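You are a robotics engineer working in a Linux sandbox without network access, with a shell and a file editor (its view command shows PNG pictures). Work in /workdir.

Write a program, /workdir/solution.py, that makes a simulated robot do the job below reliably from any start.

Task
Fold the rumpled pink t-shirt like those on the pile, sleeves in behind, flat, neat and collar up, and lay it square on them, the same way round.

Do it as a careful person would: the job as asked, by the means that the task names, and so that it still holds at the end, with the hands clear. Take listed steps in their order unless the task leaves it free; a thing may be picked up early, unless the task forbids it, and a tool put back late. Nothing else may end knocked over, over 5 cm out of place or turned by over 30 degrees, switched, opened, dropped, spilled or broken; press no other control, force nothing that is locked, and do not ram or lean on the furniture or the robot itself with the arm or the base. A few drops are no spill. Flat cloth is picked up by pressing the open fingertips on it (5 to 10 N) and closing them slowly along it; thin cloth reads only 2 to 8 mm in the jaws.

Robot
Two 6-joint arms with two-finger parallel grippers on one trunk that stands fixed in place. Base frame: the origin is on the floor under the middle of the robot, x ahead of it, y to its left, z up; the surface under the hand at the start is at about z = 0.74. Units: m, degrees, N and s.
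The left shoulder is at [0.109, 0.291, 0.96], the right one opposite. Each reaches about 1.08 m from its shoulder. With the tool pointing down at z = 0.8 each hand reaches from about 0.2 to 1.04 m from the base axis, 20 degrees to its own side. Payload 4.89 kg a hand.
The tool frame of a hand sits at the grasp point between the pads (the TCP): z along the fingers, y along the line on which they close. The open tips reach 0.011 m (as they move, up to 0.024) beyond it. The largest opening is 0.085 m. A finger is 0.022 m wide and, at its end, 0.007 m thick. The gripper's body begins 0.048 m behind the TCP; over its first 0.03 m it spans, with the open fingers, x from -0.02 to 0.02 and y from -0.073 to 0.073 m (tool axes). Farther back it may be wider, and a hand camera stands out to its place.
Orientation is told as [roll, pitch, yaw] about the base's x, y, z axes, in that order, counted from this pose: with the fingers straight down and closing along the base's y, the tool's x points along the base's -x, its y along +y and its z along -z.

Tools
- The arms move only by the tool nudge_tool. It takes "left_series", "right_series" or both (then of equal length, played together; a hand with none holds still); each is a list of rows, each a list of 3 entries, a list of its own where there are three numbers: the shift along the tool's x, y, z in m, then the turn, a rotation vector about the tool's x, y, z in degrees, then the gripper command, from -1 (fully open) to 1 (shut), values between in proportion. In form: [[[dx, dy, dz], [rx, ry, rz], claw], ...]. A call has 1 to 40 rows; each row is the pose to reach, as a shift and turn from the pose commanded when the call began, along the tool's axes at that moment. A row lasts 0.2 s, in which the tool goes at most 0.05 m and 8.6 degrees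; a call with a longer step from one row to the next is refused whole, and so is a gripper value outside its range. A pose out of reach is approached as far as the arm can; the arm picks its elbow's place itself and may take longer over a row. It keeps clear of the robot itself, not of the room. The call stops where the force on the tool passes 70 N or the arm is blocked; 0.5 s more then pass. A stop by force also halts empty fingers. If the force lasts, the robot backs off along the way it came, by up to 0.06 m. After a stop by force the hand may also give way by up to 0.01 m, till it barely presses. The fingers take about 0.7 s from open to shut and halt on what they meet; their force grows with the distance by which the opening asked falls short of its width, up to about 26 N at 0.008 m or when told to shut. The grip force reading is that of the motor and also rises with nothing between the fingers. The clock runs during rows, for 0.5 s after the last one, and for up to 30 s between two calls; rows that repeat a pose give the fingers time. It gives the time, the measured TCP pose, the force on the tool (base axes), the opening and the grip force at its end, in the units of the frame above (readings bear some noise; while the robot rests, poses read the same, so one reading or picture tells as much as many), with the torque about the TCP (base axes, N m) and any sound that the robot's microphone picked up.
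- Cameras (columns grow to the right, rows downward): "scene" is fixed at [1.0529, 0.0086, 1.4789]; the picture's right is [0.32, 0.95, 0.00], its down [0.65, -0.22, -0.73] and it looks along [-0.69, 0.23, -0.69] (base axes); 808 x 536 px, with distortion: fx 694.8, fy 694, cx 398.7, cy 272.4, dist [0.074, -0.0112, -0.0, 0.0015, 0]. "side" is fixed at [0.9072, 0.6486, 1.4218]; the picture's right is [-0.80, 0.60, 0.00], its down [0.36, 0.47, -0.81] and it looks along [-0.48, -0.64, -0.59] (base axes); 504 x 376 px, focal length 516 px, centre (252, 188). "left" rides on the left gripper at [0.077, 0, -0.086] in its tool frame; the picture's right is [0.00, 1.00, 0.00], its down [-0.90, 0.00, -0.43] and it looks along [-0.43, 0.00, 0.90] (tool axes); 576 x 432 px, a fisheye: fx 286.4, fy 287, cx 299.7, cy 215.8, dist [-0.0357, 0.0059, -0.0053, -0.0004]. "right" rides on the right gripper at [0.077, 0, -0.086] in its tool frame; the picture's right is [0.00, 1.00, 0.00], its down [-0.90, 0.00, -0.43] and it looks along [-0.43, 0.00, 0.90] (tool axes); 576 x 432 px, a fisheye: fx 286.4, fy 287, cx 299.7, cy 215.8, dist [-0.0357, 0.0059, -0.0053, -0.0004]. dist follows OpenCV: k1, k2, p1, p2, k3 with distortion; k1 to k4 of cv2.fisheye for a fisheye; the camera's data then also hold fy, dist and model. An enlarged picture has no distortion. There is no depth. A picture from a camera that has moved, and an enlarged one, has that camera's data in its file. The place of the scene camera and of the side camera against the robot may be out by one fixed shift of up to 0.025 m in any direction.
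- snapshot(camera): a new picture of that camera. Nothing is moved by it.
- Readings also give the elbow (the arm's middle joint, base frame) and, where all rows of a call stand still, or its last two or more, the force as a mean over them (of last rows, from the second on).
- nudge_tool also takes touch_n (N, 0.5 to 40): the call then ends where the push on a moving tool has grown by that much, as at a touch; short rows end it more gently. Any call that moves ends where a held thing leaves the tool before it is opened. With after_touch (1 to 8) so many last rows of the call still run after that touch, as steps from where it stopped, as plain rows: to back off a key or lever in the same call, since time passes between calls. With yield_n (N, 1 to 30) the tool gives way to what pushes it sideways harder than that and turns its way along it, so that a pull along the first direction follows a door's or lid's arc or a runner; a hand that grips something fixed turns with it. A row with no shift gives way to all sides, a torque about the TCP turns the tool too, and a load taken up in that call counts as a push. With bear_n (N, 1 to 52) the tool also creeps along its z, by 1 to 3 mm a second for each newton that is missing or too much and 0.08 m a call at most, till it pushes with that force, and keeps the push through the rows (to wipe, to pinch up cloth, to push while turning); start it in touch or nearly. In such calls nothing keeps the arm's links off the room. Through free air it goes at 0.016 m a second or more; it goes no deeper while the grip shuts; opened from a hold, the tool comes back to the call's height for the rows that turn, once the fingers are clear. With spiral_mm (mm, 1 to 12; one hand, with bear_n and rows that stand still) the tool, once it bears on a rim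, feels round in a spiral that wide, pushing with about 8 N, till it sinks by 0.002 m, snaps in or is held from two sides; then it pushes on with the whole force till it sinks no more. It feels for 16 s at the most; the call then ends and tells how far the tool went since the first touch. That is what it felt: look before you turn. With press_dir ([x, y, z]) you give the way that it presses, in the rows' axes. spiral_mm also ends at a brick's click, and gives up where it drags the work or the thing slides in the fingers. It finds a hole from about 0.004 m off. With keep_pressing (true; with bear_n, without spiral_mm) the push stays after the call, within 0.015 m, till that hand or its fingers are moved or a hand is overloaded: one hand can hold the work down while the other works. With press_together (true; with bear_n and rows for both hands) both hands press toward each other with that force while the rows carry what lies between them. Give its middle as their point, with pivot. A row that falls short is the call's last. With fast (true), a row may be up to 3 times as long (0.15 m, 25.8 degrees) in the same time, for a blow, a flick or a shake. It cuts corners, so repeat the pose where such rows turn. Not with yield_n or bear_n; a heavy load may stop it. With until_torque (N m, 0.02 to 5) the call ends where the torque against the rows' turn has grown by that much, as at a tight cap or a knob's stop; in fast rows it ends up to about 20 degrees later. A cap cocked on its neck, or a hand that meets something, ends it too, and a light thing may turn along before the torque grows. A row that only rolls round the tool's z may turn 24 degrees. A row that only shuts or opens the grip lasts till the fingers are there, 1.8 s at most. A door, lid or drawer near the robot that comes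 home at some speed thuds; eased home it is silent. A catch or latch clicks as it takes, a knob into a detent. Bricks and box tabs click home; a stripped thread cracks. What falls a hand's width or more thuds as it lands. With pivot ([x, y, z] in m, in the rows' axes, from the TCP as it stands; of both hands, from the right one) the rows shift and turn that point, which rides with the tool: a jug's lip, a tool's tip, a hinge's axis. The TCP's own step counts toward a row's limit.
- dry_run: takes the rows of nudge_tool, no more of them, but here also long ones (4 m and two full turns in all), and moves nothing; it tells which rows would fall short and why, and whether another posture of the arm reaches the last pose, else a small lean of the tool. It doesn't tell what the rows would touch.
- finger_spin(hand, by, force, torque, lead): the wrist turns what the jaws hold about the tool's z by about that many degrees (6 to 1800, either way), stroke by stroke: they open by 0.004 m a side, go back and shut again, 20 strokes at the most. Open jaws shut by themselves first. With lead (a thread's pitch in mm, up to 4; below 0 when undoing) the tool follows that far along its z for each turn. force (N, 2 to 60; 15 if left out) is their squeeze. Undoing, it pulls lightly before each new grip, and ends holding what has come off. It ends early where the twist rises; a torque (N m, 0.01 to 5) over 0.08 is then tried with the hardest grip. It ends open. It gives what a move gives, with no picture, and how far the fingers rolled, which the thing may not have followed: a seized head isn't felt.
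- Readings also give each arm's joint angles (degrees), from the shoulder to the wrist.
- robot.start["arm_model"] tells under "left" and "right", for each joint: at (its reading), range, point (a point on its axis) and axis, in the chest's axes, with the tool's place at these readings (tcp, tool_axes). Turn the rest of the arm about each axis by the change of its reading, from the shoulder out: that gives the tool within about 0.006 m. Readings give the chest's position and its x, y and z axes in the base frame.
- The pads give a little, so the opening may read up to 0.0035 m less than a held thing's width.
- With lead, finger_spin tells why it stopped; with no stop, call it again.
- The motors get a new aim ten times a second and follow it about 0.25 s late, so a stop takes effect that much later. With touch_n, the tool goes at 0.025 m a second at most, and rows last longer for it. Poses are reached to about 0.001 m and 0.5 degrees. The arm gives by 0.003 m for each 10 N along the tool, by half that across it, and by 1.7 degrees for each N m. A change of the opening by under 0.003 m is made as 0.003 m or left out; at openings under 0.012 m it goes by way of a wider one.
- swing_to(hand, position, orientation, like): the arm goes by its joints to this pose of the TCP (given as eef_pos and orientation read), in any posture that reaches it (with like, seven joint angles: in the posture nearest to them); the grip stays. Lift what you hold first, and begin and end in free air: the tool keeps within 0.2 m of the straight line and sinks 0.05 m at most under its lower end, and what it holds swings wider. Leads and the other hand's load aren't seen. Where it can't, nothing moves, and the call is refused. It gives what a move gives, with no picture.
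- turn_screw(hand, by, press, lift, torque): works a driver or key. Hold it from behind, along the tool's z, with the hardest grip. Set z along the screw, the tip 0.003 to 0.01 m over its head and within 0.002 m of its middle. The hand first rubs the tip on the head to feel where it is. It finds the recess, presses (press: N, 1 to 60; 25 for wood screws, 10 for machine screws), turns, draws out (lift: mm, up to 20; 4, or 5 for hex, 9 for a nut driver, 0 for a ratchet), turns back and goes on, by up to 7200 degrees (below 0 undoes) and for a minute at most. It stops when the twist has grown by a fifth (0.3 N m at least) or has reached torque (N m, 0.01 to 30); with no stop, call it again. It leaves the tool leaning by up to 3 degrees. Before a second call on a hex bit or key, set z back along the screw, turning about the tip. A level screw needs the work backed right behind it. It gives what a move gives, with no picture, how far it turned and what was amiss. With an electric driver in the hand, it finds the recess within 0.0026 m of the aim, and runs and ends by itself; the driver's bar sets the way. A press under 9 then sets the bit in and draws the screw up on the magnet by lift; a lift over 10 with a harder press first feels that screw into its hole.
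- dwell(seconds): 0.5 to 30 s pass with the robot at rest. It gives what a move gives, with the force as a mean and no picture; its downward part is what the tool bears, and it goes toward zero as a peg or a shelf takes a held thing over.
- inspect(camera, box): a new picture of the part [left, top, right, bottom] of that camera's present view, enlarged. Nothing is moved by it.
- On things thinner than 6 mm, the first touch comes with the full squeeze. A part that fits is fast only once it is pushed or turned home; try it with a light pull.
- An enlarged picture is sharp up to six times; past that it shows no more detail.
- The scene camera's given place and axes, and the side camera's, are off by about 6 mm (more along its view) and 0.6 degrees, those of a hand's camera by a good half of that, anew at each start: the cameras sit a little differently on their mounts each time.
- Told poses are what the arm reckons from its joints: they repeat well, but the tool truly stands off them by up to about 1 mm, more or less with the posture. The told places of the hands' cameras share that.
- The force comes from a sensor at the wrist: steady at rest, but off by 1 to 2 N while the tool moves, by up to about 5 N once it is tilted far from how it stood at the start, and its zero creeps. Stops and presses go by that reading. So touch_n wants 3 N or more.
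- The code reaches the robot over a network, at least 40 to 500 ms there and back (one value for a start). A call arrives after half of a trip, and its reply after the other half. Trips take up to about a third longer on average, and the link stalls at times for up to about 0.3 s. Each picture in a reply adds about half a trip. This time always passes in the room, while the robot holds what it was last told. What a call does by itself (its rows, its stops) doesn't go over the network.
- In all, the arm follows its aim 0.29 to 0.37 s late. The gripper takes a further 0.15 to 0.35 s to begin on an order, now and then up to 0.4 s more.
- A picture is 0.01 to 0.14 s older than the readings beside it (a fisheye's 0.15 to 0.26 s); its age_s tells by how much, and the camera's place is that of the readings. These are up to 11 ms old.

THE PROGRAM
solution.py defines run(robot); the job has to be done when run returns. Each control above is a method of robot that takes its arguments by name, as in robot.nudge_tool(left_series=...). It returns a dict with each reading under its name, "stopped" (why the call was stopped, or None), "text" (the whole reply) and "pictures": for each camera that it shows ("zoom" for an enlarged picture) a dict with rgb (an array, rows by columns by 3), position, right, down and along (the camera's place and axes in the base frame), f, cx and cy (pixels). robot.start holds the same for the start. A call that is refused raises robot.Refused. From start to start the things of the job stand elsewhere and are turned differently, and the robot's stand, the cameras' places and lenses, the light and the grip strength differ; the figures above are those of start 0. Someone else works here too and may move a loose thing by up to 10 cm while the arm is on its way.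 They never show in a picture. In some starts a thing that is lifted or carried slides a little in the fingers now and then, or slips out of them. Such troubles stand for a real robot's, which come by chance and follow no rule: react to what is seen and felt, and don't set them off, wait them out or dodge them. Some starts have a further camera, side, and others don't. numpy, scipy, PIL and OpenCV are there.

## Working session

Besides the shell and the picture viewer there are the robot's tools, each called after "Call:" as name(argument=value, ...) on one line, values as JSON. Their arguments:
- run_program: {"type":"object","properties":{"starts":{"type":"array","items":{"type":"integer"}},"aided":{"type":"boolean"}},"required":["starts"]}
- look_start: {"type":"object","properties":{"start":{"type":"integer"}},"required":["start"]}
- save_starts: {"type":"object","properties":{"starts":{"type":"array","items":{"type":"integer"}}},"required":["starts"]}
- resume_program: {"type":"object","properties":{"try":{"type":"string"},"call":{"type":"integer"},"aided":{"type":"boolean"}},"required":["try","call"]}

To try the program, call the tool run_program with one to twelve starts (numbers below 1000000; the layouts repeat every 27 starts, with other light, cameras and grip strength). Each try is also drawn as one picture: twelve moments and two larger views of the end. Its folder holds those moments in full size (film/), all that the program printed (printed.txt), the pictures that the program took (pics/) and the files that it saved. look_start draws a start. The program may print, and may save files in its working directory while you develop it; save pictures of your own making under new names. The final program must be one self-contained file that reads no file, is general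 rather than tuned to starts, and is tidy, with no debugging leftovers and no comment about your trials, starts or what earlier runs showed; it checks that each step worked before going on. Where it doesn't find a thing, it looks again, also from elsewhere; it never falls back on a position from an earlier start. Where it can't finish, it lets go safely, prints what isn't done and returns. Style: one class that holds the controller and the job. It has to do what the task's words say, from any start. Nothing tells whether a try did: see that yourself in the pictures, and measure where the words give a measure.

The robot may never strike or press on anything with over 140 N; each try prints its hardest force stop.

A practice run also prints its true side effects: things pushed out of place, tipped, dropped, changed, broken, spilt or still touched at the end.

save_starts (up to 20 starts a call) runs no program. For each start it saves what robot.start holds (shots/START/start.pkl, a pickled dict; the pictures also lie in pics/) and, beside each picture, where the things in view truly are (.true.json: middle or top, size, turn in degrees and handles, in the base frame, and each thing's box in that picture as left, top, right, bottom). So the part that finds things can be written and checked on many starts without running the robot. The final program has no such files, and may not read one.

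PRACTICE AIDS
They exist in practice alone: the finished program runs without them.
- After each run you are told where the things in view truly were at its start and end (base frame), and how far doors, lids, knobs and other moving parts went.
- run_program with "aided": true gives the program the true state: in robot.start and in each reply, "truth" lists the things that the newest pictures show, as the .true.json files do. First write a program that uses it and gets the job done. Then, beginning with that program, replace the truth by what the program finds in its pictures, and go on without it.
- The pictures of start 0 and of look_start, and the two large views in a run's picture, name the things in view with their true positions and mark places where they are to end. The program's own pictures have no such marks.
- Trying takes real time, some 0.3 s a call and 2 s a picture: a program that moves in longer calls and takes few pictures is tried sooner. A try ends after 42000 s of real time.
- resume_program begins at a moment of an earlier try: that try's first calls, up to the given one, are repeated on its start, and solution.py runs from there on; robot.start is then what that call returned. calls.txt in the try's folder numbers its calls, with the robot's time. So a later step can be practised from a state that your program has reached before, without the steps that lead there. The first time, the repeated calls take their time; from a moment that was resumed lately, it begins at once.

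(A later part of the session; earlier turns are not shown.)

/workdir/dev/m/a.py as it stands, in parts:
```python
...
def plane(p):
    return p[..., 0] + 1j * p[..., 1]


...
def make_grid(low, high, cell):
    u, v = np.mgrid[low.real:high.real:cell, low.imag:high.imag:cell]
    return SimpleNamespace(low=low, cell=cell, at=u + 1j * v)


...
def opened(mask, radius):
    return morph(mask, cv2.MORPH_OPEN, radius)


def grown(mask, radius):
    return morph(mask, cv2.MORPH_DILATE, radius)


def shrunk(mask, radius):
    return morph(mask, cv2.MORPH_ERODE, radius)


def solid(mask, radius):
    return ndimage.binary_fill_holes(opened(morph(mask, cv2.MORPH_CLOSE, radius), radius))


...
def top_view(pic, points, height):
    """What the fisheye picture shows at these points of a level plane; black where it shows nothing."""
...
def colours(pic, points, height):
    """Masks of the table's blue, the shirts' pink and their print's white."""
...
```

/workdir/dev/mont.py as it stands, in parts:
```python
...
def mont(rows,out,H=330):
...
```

```bash
cd /workdir && python3 dev/fin3.py runs/020_* && cp pics/a.png pics/fin020.png; ls runs/020_start206607 runs/020_start206607/film; ls runs/020_start206607/pics | grep png | tr '\n' ' '; cat dev/stages.py | head -40; cat dev/mont.py
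```

```text
159721 beyond far/left/near/right [27, 0, -2, 14] print shift (23-7j)
159721 beyond far/left/near/right [11, -4, 4, 4] print shift (6-5j)
206607 beyond far/left/near/right [1, -13, 10, 8] print shift (nan+nanj)
206607 beyond far/left/near/right [4, -12, 4, 10] print shift (17-10j)
209700 beyond far/left/near/right [8, -2, 3, 5] print shift (16-12j)
248339 beyond far/left/near/right [10, 6, -1, 0] print shift (12-3j)
294544 beyond far/left/near/right [2, -5, 1, 1] print shift (6-5j)
326705 beyond far/left/near/right [10, 0, 4, 6] print shift (17-19j)
396214 beyond far/left/near/right [14, -1, -1, 2] print shift (16+7j)
486758 beyond far/left/near/right [6, -6, -3, 2] print shift (1-3j)
606370 beyond far/left/near/right [7, -2, -1, 4] print shift (11-6j)
746727 beyond far/left/near/right [6, 4, -2, 7] print shift (11-4j)
74747 beyond far/left/near/right [3, -10, 9, -2] print shift (6-10j)
755177 beyond far/left/near/right [-2, 12, 6, -2] print shift (-12+7j)
runs/020_start206607:
calls.txt
film
film.png
pics
printed.txt
solution.py

runs/020_start206607/film:
00_0s.png
01_29s.png
02_58s.png
03_87s.png
04_113s.png
05_147s.png
06_198s.png
07_252s.png
08_315s.png
09_396s.png
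10_491s.png
11_577s.png
000_left.png 000_right.png 000_scene.png 000_side.png 002_left.png 003_right.png 015_left.png 016_right.png 022_right.png 027_left.png 038_left.png 039_right.png 050_left.png 051_right.png 059_right.png 064_left.png 065_right.png 073_left.png 077_left.png 078_right.png 086_left.png 088_left.png 094_left.png 095_right.png 105_right.png 111_left.png 114_left.png 115_right.png 117_left.png 118_right.png 121_left.png 122_right.png 124_left.png 125_right.png 130_right.png 134_left.png 144_left.png 145_right.png 154_left.png 155_right.png 165_left.png 166_right.png 175_left.png 176_right.png 185_left.png 186_right.png 193_right.png 196_left.png 197_right.png 204_left.png 205_right.png 214_left.png 215_right.png 224_left.png 225_right.png 234_left.png 235_right.png 244_left.png 245_right.png 253_left.png 254_right.png 263_left.png 264_right.png 273_left.png 274_right.png 281_right.png 285_left.png 286_right.png 292_left.png 297_left.png 298_right.png 304_left.png 306_left.png 311_left.png 312_right.png 321_right.png 327_left.png import sys,os,glob,pickle,importlib.util,numpy as np,cv2
sys.path.insert(0,'/workdir/dev'); from mont import mont
sp=importlib.util.spec_from_file_location('sol','/workdir/solution.py'); m=importlib.util.module_from_spec(sp); sp.loader.exec_module(m)
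def view(f,wu,wv,h=.004,cam=0,c=None,cell=.001):
    d=pickle.load(open(f,'rb')); pic=d['pics'][min(cam,len(d['pics'])-1)]
    if c is None:
        k=m.plane(d['keys']); c=complex((k.real.max()+k.real.min())/2,(k.imag.max()+k.imag.min())/2)
    g=m.make_grid(c-complex(wu,wv)/2,c+complex(wu,wv)/2,cell); im=m.top_view(pic,g.at,h).copy()
    if d['keys'] is not None:
        for z,col in zip(m.plane(d['keys']),((255,0,0),(255,128,0),(0,0,255),(0,200,255),(255,255,0))):
            z=(z-g.low)/cell; cv2.circle(im,(int(z.imag),int(z.real)),3,col,-1)
    im=im[::-1,::-1,::-1].copy(); cv2.putText(im,f.split('_start')[-1][:8],(2,14),0,.5,(0,255,255)); return im
if __name__=='__main__':
    rows=[]
    for d in sys.argv[1:]:
        fs=sorted(glob.glob(d+'/k*.pkl')); i=[k for k,f in enumerate(fs) if 'fold_side' in f][0]
        row=[view(fs[i-1],.48,.52)]
        for f in fs[i:]:
            if 'fold_side' in f: row.append(view(f,.48,.40 if len(row)==1 else .28))
            elif 'pile.pkl' in f and 'put_on' not in f:
                if f==fs[-1]: row.append(view(f,.34,.30,.045,c=pickle.load(open(f,'rb'))['pile'].mean()))
            else: 
                k=m.plane(pickle.load(open(f,'rb'))['keys']); row.append(view(f,.34,.30,.01,c=k[4]+.11))
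        rows.append(row)
    mont(rows,'/workdir/pics/a.png',400)
import sys,glob,cv2,numpy as np
def mont(rows,out,H=330):
    R=[]
    for files in rows:
        ims=[]
        for f in files:
            im=cv2.imread(f) if isinstance(f,str) else f
            im=cv2.resize(im,(int(im.shape[1]*H/im.shape[0]),H),interpolation=cv2.INTER_AREA)
            if isinstance(f,str): cv2.putText(im,f.split('_start')[-1][-26:],(2,12),0,.42,(0,255,255))
            ims.append(im)
        if ims: R.append(np.hstack(ims))
    W=max(r.shape[1] for r in R)
    cv2.imwrite(out,np.vstack([np.pad(r,((0,0),(0,W-r.shape[1]),(0,0))) for r in R]))
if __name__=='__main__':
    H=int(sys.argv[1]); pat=sys.argv[2].split(',')
    mont([[f for p in pat for f in sorted(glob.glob(d+'/'+p))] for d in sys.argv[3:]],'/workdir/pics/a.png',H)/workdir/dev/fin3.py:12: RuntimeWarning: Mean of empty slice.
  print(n,'beyond far/left/near/right',[round(1000*(m.dot(a.ring,w).max()-m.dot(b.ring,w).max())) for w in ways],'print shift',np.round(1000*(a.print.mean()-b.print.mean())/b.axis))
numpy/_core/_methods.py:144: RuntimeWarning: invalid value encountered in scalar divide
  ret = ret.dtype.type(ret / rcount)
```

View /workdir/pics/fin020.png

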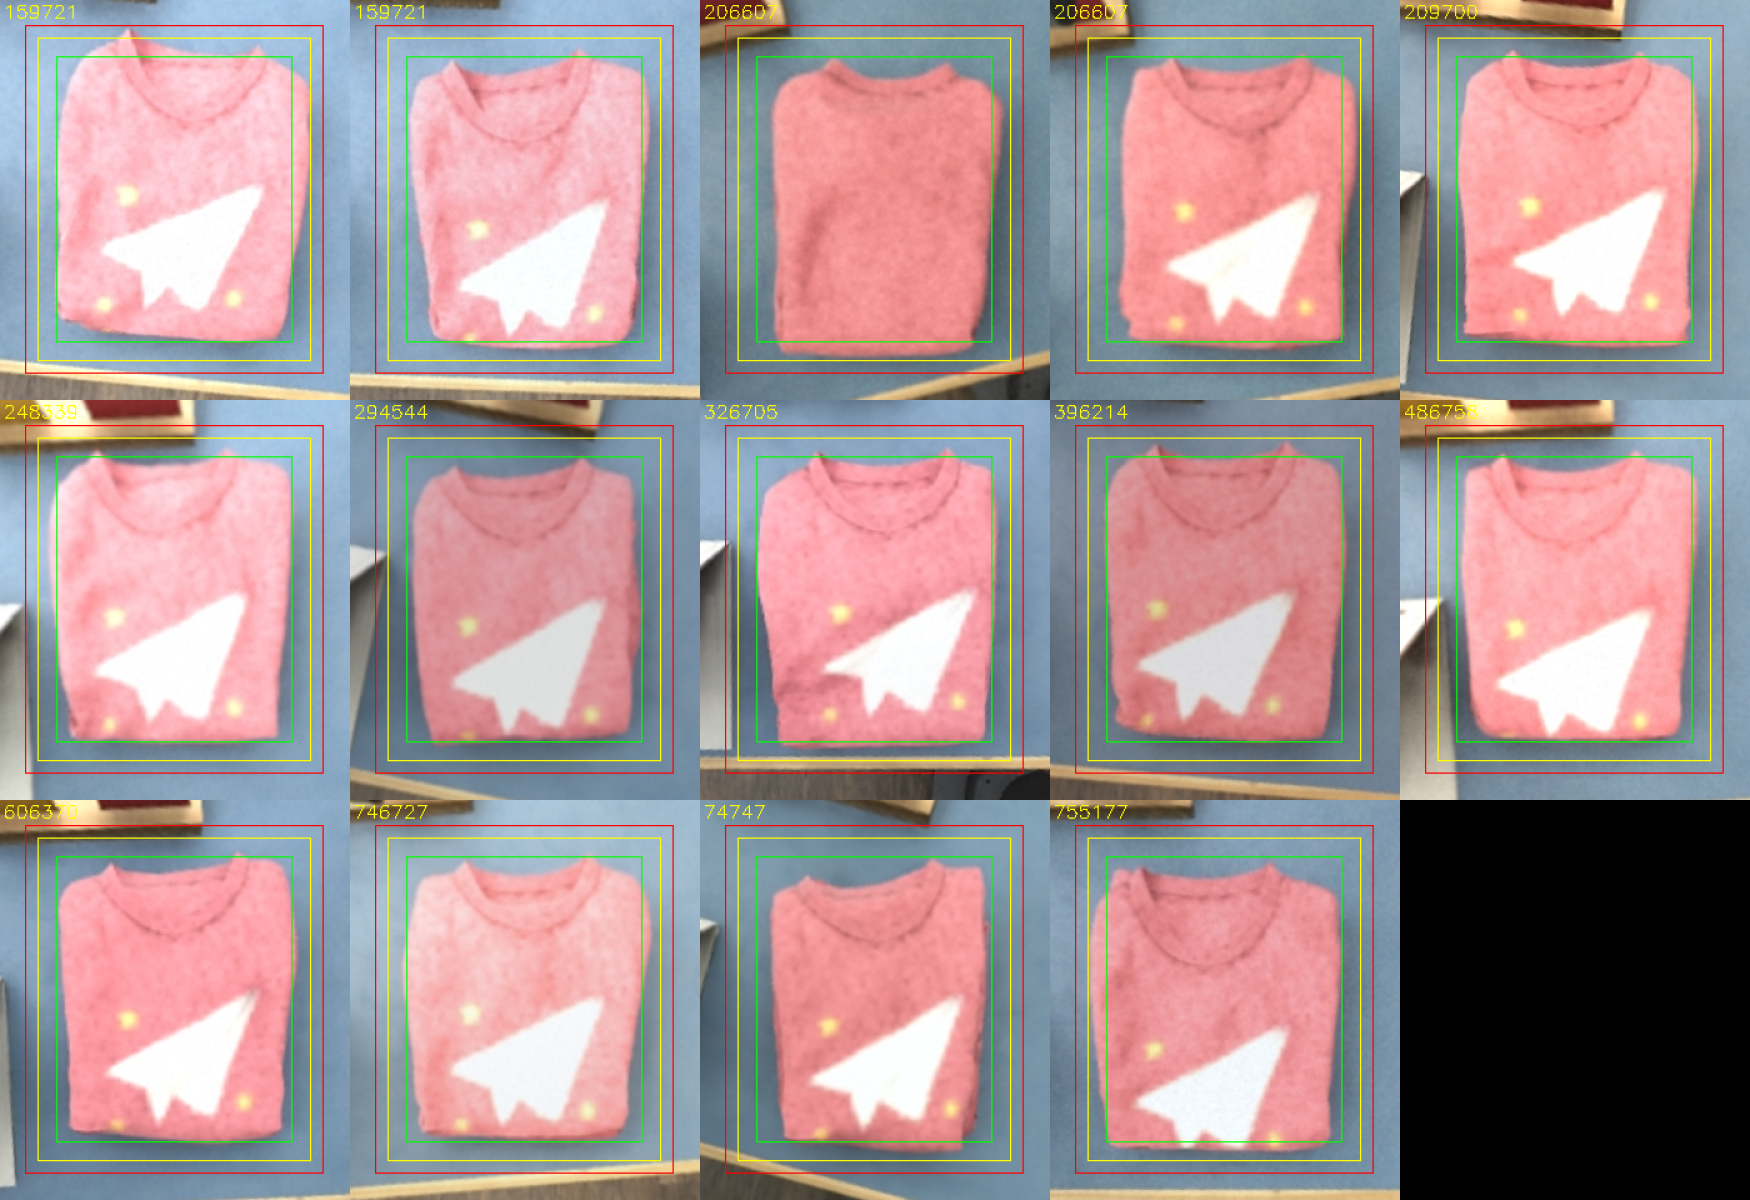

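```bash
cd /workdir && cat > dev/pr.py <<'E'
import sys,glob,json,numpy as np,cv2; sys.path.insert(0,'/workdir/dev'); from mont import mont; from stages import m
def load(f):
    p=json.load(open(f)); p={k:np.array(v) if isinstance(v,list) else v for k,v in p.items()}; p['position']=p['position']-[0,0,.74]; p['rgb']=cv2.imread(f[:-4]+'png')[...,::-1].copy(); return p
if __name__=='__main__':
    r=sys.argv[1]; c=complex(sys.argv[2]); rows=[[],[]]
    g=m.make_grid(c-.3-.36j,c+.3+.5j,.002)
    for n in sys.argv[3:]:
        f=glob.glob(r+'/pics/%s_*.json'%n)[0]; p=load(f)
        im=m.top_view(p,g.at,.004); k=m.colours(p,g.at,.004)
        o=np.zeros_like(im); o[k[0]]=(0,0,160); o[k[1]]=(220,60,60); o[k[2]]=(255,255,255)
        for row,i in zip(rows,(im,o)):
            i=i[::-1,::-1,::-1].copy(); cv2.putText(i,n,(2,14),0,.5,(0,255,255)); row.append(i)
    mont([rows[0][:4],rows[1][:4],rows[0][4:],rows[1][4:]],'/workdir/pics/a.png',300)
E
python3 dev/pr.py runs/020_start206607 0.55-0.05j 038 039 050 051 059 064 065 077
```

```text
(no output)
```

View /workdir/pics/a.png

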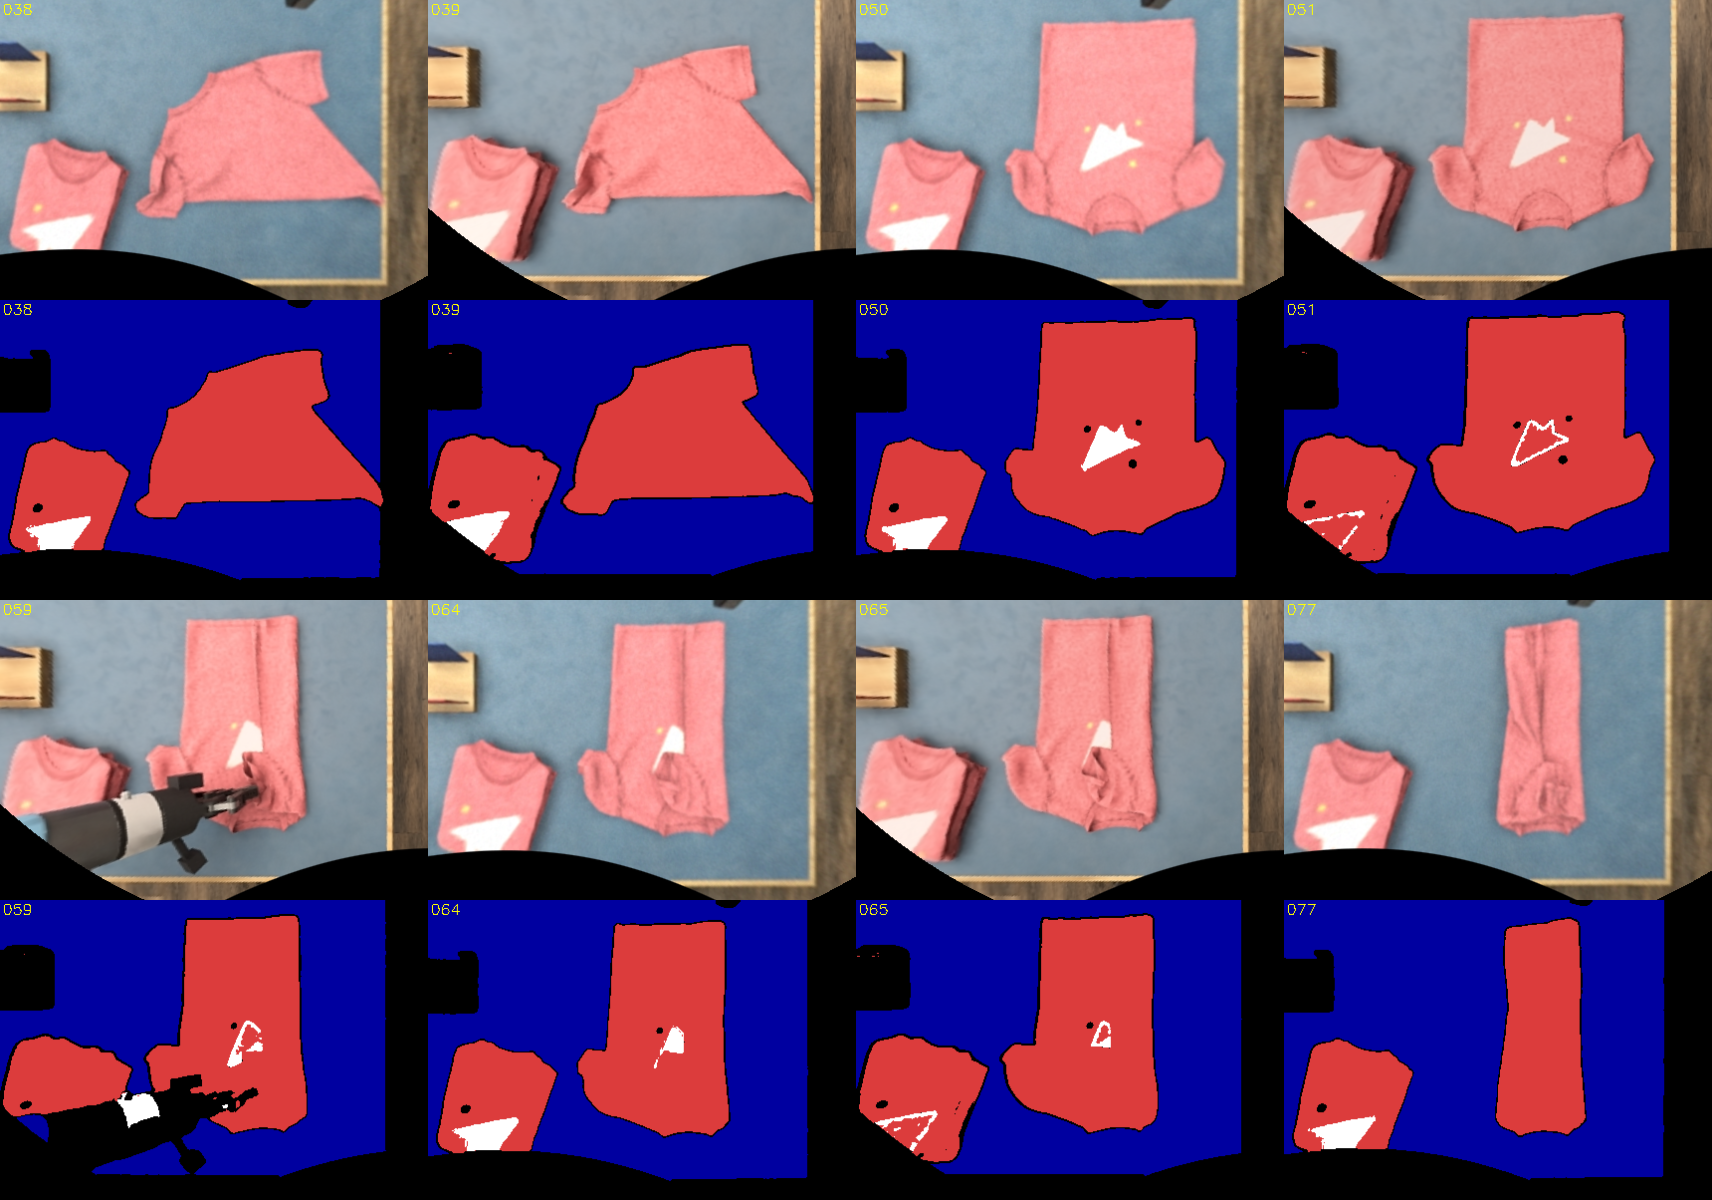

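```bash
cd /workdir && nproc && cat > dev/tint.py <<'E'
import sys,glob,json,pickle,numpy as np,cv2; sys.path.insert(0,'/workdir/dev'); from stages import m; from pr import load
from multiprocessing import Pool
from scipy import ndimage
def one(f):
    try: p=load(f)
    except Exception as e: return None
    if not .3<p['position'][2]<.7 or p['along'][2]>-.5: return None
    c=m.plane(p['position'])+m.plane(p['along'])*p['position'][2]/-p['along'][2]
    g=m.make_grid(c-.4-.45j,c+.4+.45j,.002)
    im=cv2.GaussianBlur(m.top_view(p,g.at,.01).astype('f4'),(0,0),.7); r,gr,b=np.moveaxis(im,-1,0)
    blue,pink,white=m.colours(p,g.at,.01)
    if pink.sum()<3000: return None
    t=r-gr; med=np.median(t[pink])
    fab=m.shrunk(m.solid(m.opened(pink,2),2),3)
    out=[]
    for share in (.25,.35,.45,.55):
        pale=m.opened(fab&(t<share*med)&(np.minimum(gr,b)>150),2); out.append(int(pale.sum()))
    core=m.shrunk(m.opened(fab&(t<.45*med)&(np.minimum(gr,b)>150),3),2)
    pt=float(np.median(t[core])) if core.sum()>50 else np.nan
    body=fab&pink&~m.grown(m.opened(fab&(t<.45*med),2),5)
    return f,float(med),pt,float(np.percentile(t[body],.5)) if body.any() else np.nan,int(m.opened(fab&white,2).sum()),out
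if __name__=='__main__':
    fs=[f for f in sorted(glob.glob('runs/*/pics/*.json')+glob.glob('shots/*/pics/*.json')) if f.endswith(('left.json','right.json'))]
    print(len(fs))
    with Pool(4) as P: R=[x for x in P.map(one,fs,chunksize=20) if x]
    pickle.dump(R,open('dev/tint.pkl','wb')); print(len(R))
E
time timeout 560 python3 dev/tint.py
```

```text
2
1346
1287
real	0m33.486s
user	0m53.850s
sys	0m11.961s
```

```bash
cd /workdir && python3 - <<'E'
import pickle,numpy as np,collections,glob
R=pickle.load(open('dev/tint.pkl','rb'))
print(collections.Counter(f.split('/')[1][:3] if f.startswith('runs') else 'shots' for f,*_ in R))
print(collections.Counter(f.split('/')[1][:3] for f in glob.glob('runs/*/k*.pkl')))
G=collections.defaultdict(list)
for f,med,pt,low,w,out in R: G[f.split('/')[1][-8:]+f[-10:-5]].append((med,pt,low))
rows=[]
for k,v in G.items():
    v=np.array(v,float)
    if len(v)<3: continue
    rows.append((k,len(v),v[:,0].min(),v[:,0].max(),np.nanmax(v[:,1]) if np.isfinite(v[:,1]).any() else np.nan,np.nanmax(v[:,1]/v[:,0]) if np.isfinite(v[:,1]).any() else np.nan,np.nanmin(v[:,2]/v[:,0])))
for r in sorted(rows,key=lambda r:-np.nan_to_num(r[4]))[:25]: print('%s n=%d med %.0f..%.0f print tint max %.0f ratio %.2f palest body ratio %.2f'%r)
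print()
for r in sorted(rows,key=lambda r:r[2])[:12]: print('%s n=%d med %.0f..%.0f print tint max %.0f ratio %.2f palest body ratio %.2f'%r)
E
```

```text
Counter({'020': 432, '019': 418, '018': 379, 'shots': 58})
Counter({'013': 257, '014': 226, '015': 207, '005': 178, '012': 171, '011': 148, '008': 36, '004': 35, '010': 28, '009': 9})
rt149669right n=13 med 69..95 print tint max 33 ratio 0.39 palest body ratio 0.49
rt159721right n=25 med 62..82 print tint max 32 ratio 0.39 palest body ratio 0.44
rt236181right n=13 med 54..75 print tint max 26 ratio 0.35 palest body ratio 0.47
rt746727right n=21 med 22..79 print tint max 26 ratio 0.35 palest body ratio 0.36
rt917826right n=13 med 63..85 print tint max 26 ratio 0.35 palest body ratio 0.46
rt294544right n=13 med 32..70 print tint max 24 ratio 0.36 palest body ratio 0.38
rt176716right n=12 med 61..83 print tint max 21 ratio 0.29 palest body ratio 0.49
rt294046right n=14 med 49..79 print tint max 20 ratio 0.26 palest body ratio 0.45
rt522577right n=24 med 38..84 print tint max 18 ratio 0.29 palest body ratio 0.47
rt635118right n=15 med 43..78 print tint max 18 ratio 0.33 palest body ratio 0.42
rt395402right n=13 med 35..66 print tint max 18 ratio 0.35 palest body ratio 0.35
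rt206607right n=31 med 86..105 print tint max 16 ratio 0.16 palest body ratio 0.48
rt667123right n=15 med 22..70 print tint max 16 ratio 0.31 palest body ratio 0.39
rt486758right n=13 med 85..101 print tint max 14 ratio 0.14 palest body ratio 0.60
rt248339right n=13 med 29..73 print tint max 11 ratio 0.22 palest body ratio 0.31
rt149669_left n=16 med 79..98 print tint max 9 ratio 0.10 palest body ratio 0.30
rt275276right n=11 med 26..57 print tint max 8 ratio 0.31 palest body ratio 0.43
rt248339_left n=16 med 39..72 print tint max 6 ratio 0.16 palest body ratio 0.37
rt275497_left n=15 med 75..89 print tint max 6 ratio 0.08 palest body ratio 0.66
rt863034right n=13 med 81..92 print tint max 6 ratio 0.06 palest body ratio 0.50
rt275276_left n=14 med 52..76 print tint max 6 ratio 0.11 palest body ratio 0.50
rt822511_left n=18 med 76..99 print tint max 5 ratio 0.07 palest body ratio 0.58
rt475834right n=15 med 60..84 print tint max 4 ratio 0.07 palest body ratio 0.45
rt962755_left n=15 med 58..78 print tint max 3 ratio 0.05 palest body ratio 0.55
rt635118_left n=18 med 55..77 print tint max 3 ratio 0.05 palest body ratio 0.48

rt746727right n=21 med 22..79 print tint max 26 ratio 0.35 palest body ratio 0.36
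rt667123right n=15 med 22..70 print tint max 16 ratio 0.31 palest body ratio 0.39
rt275276right n=11 med 26..57 print tint max 8 ratio 0.31 palest body ratio 0.43
rt248339right n=13 med 29..73 print tint max 11 ratio 0.22 palest body ratio 0.31
rt294544right n=13 med 32..70 print tint max 24 ratio 0.36 palest body ratio 0.38
rt395402right n=13 med 35..66 print tint max 18 ratio 0.35 palest body ratio 0.35
rt522577right n=24 med 38..84 print tint max 18 ratio 0.29 palest body ratio 0.47
rt248339_left n=16 med 39..72 print tint max 6 ratio 0.16 palest body ratio 0.37
rt635118right n=15 med 43..78 print tint max 18 ratio 0.33 palest body ratio 0.42
rt746727_left n=23 med 46..73 print tint max 1 ratio 0.01 palest body ratio 0.41
rt522577_left n=31 med 46..69 print tint max 0 ratio 0.00 palest body ratio 0.40
rt667123_left n=18 med 47..72 print tint max 3 ratio 0.05 palest body ratio 0.54
```

```bash
cd /workdir && cat > dev/tv.py <<'E'
import sys,pickle,numpy as np,cv2; sys.path.insert(0,'/workdir/dev'); from mont import mont; from stages import m; from pr import load
R=pickle.load(open('dev/tint.pkl','rb')); rows=[[],[],[],[]]
for k,key in enumerate(sys.argv[1:]):
    f,med,pt,*_=max([r for r in R if key in r[0] and 'right' in r[0] and np.isfinite(r[2])],key=lambda r:r[2])
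    p=load(f); c=m.plane(p['position'])+m.plane(p['along'])*p['position'][2]/-p['along'][2]
    g=m.make_grid(c-.3-.3j,c+.4+.55j,.002); im=m.top_view(p,g.at,.01); kk=m.colours(p,g.at,.01)
    o=np.zeros_like(im); o[kk[0]]=(0,0,160); o[kk[1]]=(220,60,60); o[kk[2]]=(255,255,255)
    for row,i in zip(rows[2*(k//4):],(im,o)):
        i=i[::-1,::-1,::-1].copy(); cv2.putText(i,'%s %s med %d pt %d'%(key,f[-14:-11],med,pt),(2,14),0,.5,(0,255,255)); row.append(i)
mont(rows,'/workdir/pics/a.png',330)
E
python3 dev/tv.py 149669 159721 236181 746727 917826 294544 176716 486758
```

```text
(no output)
```

View /workdir/pics/a.png

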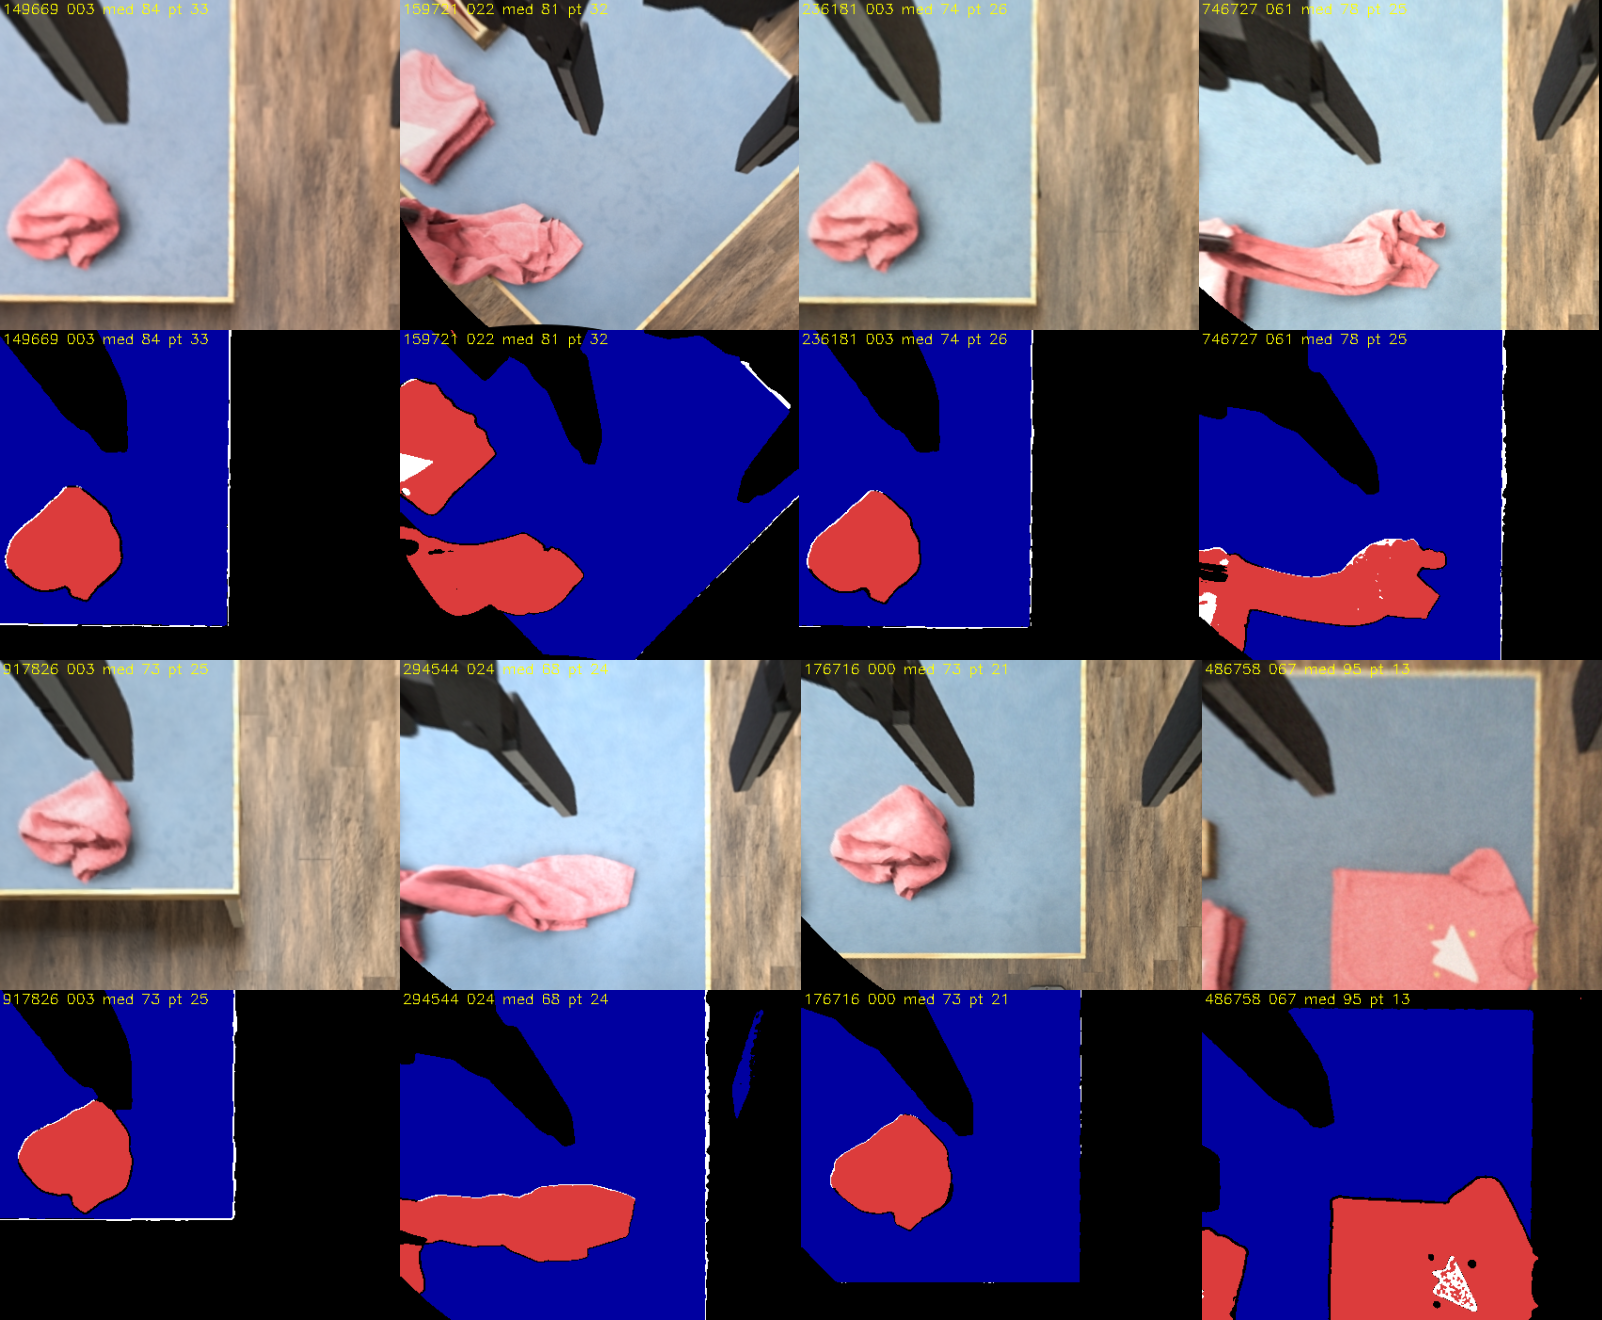

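```bash
cd /workdir && cat > dev/seq.py <<'E'
import sys,glob,numpy as np,cv2; sys.path.insert(0,'/workdir/dev'); from mont import mont; from stages import m; from pr import load
r=sys.argv[1]; c=complex(sys.argv[2]); lo,hi=map(int,sys.argv[3:5]); ims=[]
g=m.make_grid(c-.3-.33j,c+.27+.53j,.002)
for f in sorted(glob.glob(r+'/pics/*_left.json')):
    n=f.split('/')[-1][:3]
    if not lo<=int(n)<=hi: continue
    im=m.top_view(load(f),g.at,.025)[::-1,::-1,::-1].copy(); cv2.putText(im,n,(2,14),0,.5,(0,255,255))
    for x in (60,160): cv2.line(im,(x,0),(x,300),(0,255,0),1)
    ims.append(im)
mont([ims[i:i+4] for i in range(0,len(ims),4)],'/workdir/pics/a.png',285)
E
python3 dev/seq.py runs/020_start206607 0.55-0.05j 111 300; cut -c1-110 runs/020_start206607/calls.txt | sed -n '95,135p'
```

```text
95 182.5 s snapshot
96 182.6 s snapshot
97 184.2 s nudge_tool
98 184.2 s snapshot
99 184.3 s snapshot
100 185.8 s nudge_tool
101 185.9 s snapshot
102 186.0 s snapshot
103 189.0 s nudge_tool
104 191.8 s nudge_tool
105 197.8 s nudge_tool
106 197.8 s snapshot
107 199.8 s nudge_tool
108 202.3 s nudge_tool
109 207.8 s nudge_tool
110 207.8 s snapshot
111 210.7 s nudge_tool
112 214.0 s nudge_tool
113 216.1 s nudge_tool
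114 218.1 s nudge_tool
115 221.8 s nudge_tool
116 223.5 s nudge_tool
117 226.3 s nudge_tool
118 226.4 s snapshot
119 226.5 s snapshot
120 230.7 s nudge_tool
121 233.2 s nudge_tool
122 236.2 s nudge_tool
123 237.5 s nudge_tool
124 241.6 s nudge_tool
125 244.2 s nudge_tool
126 247.3 s nudge_tool
127 247.4 s snapshot
128 247.5 s snapshot
129 251.7 s nudge_tool
130 254.2 s nudge_tool
131 256.6 s nudge_tool
132 259.3 s nudge_tool
133 263.4 s nudge_tool
134 265.1 s nudge_tool
135 268.3 s nudge_tool
```

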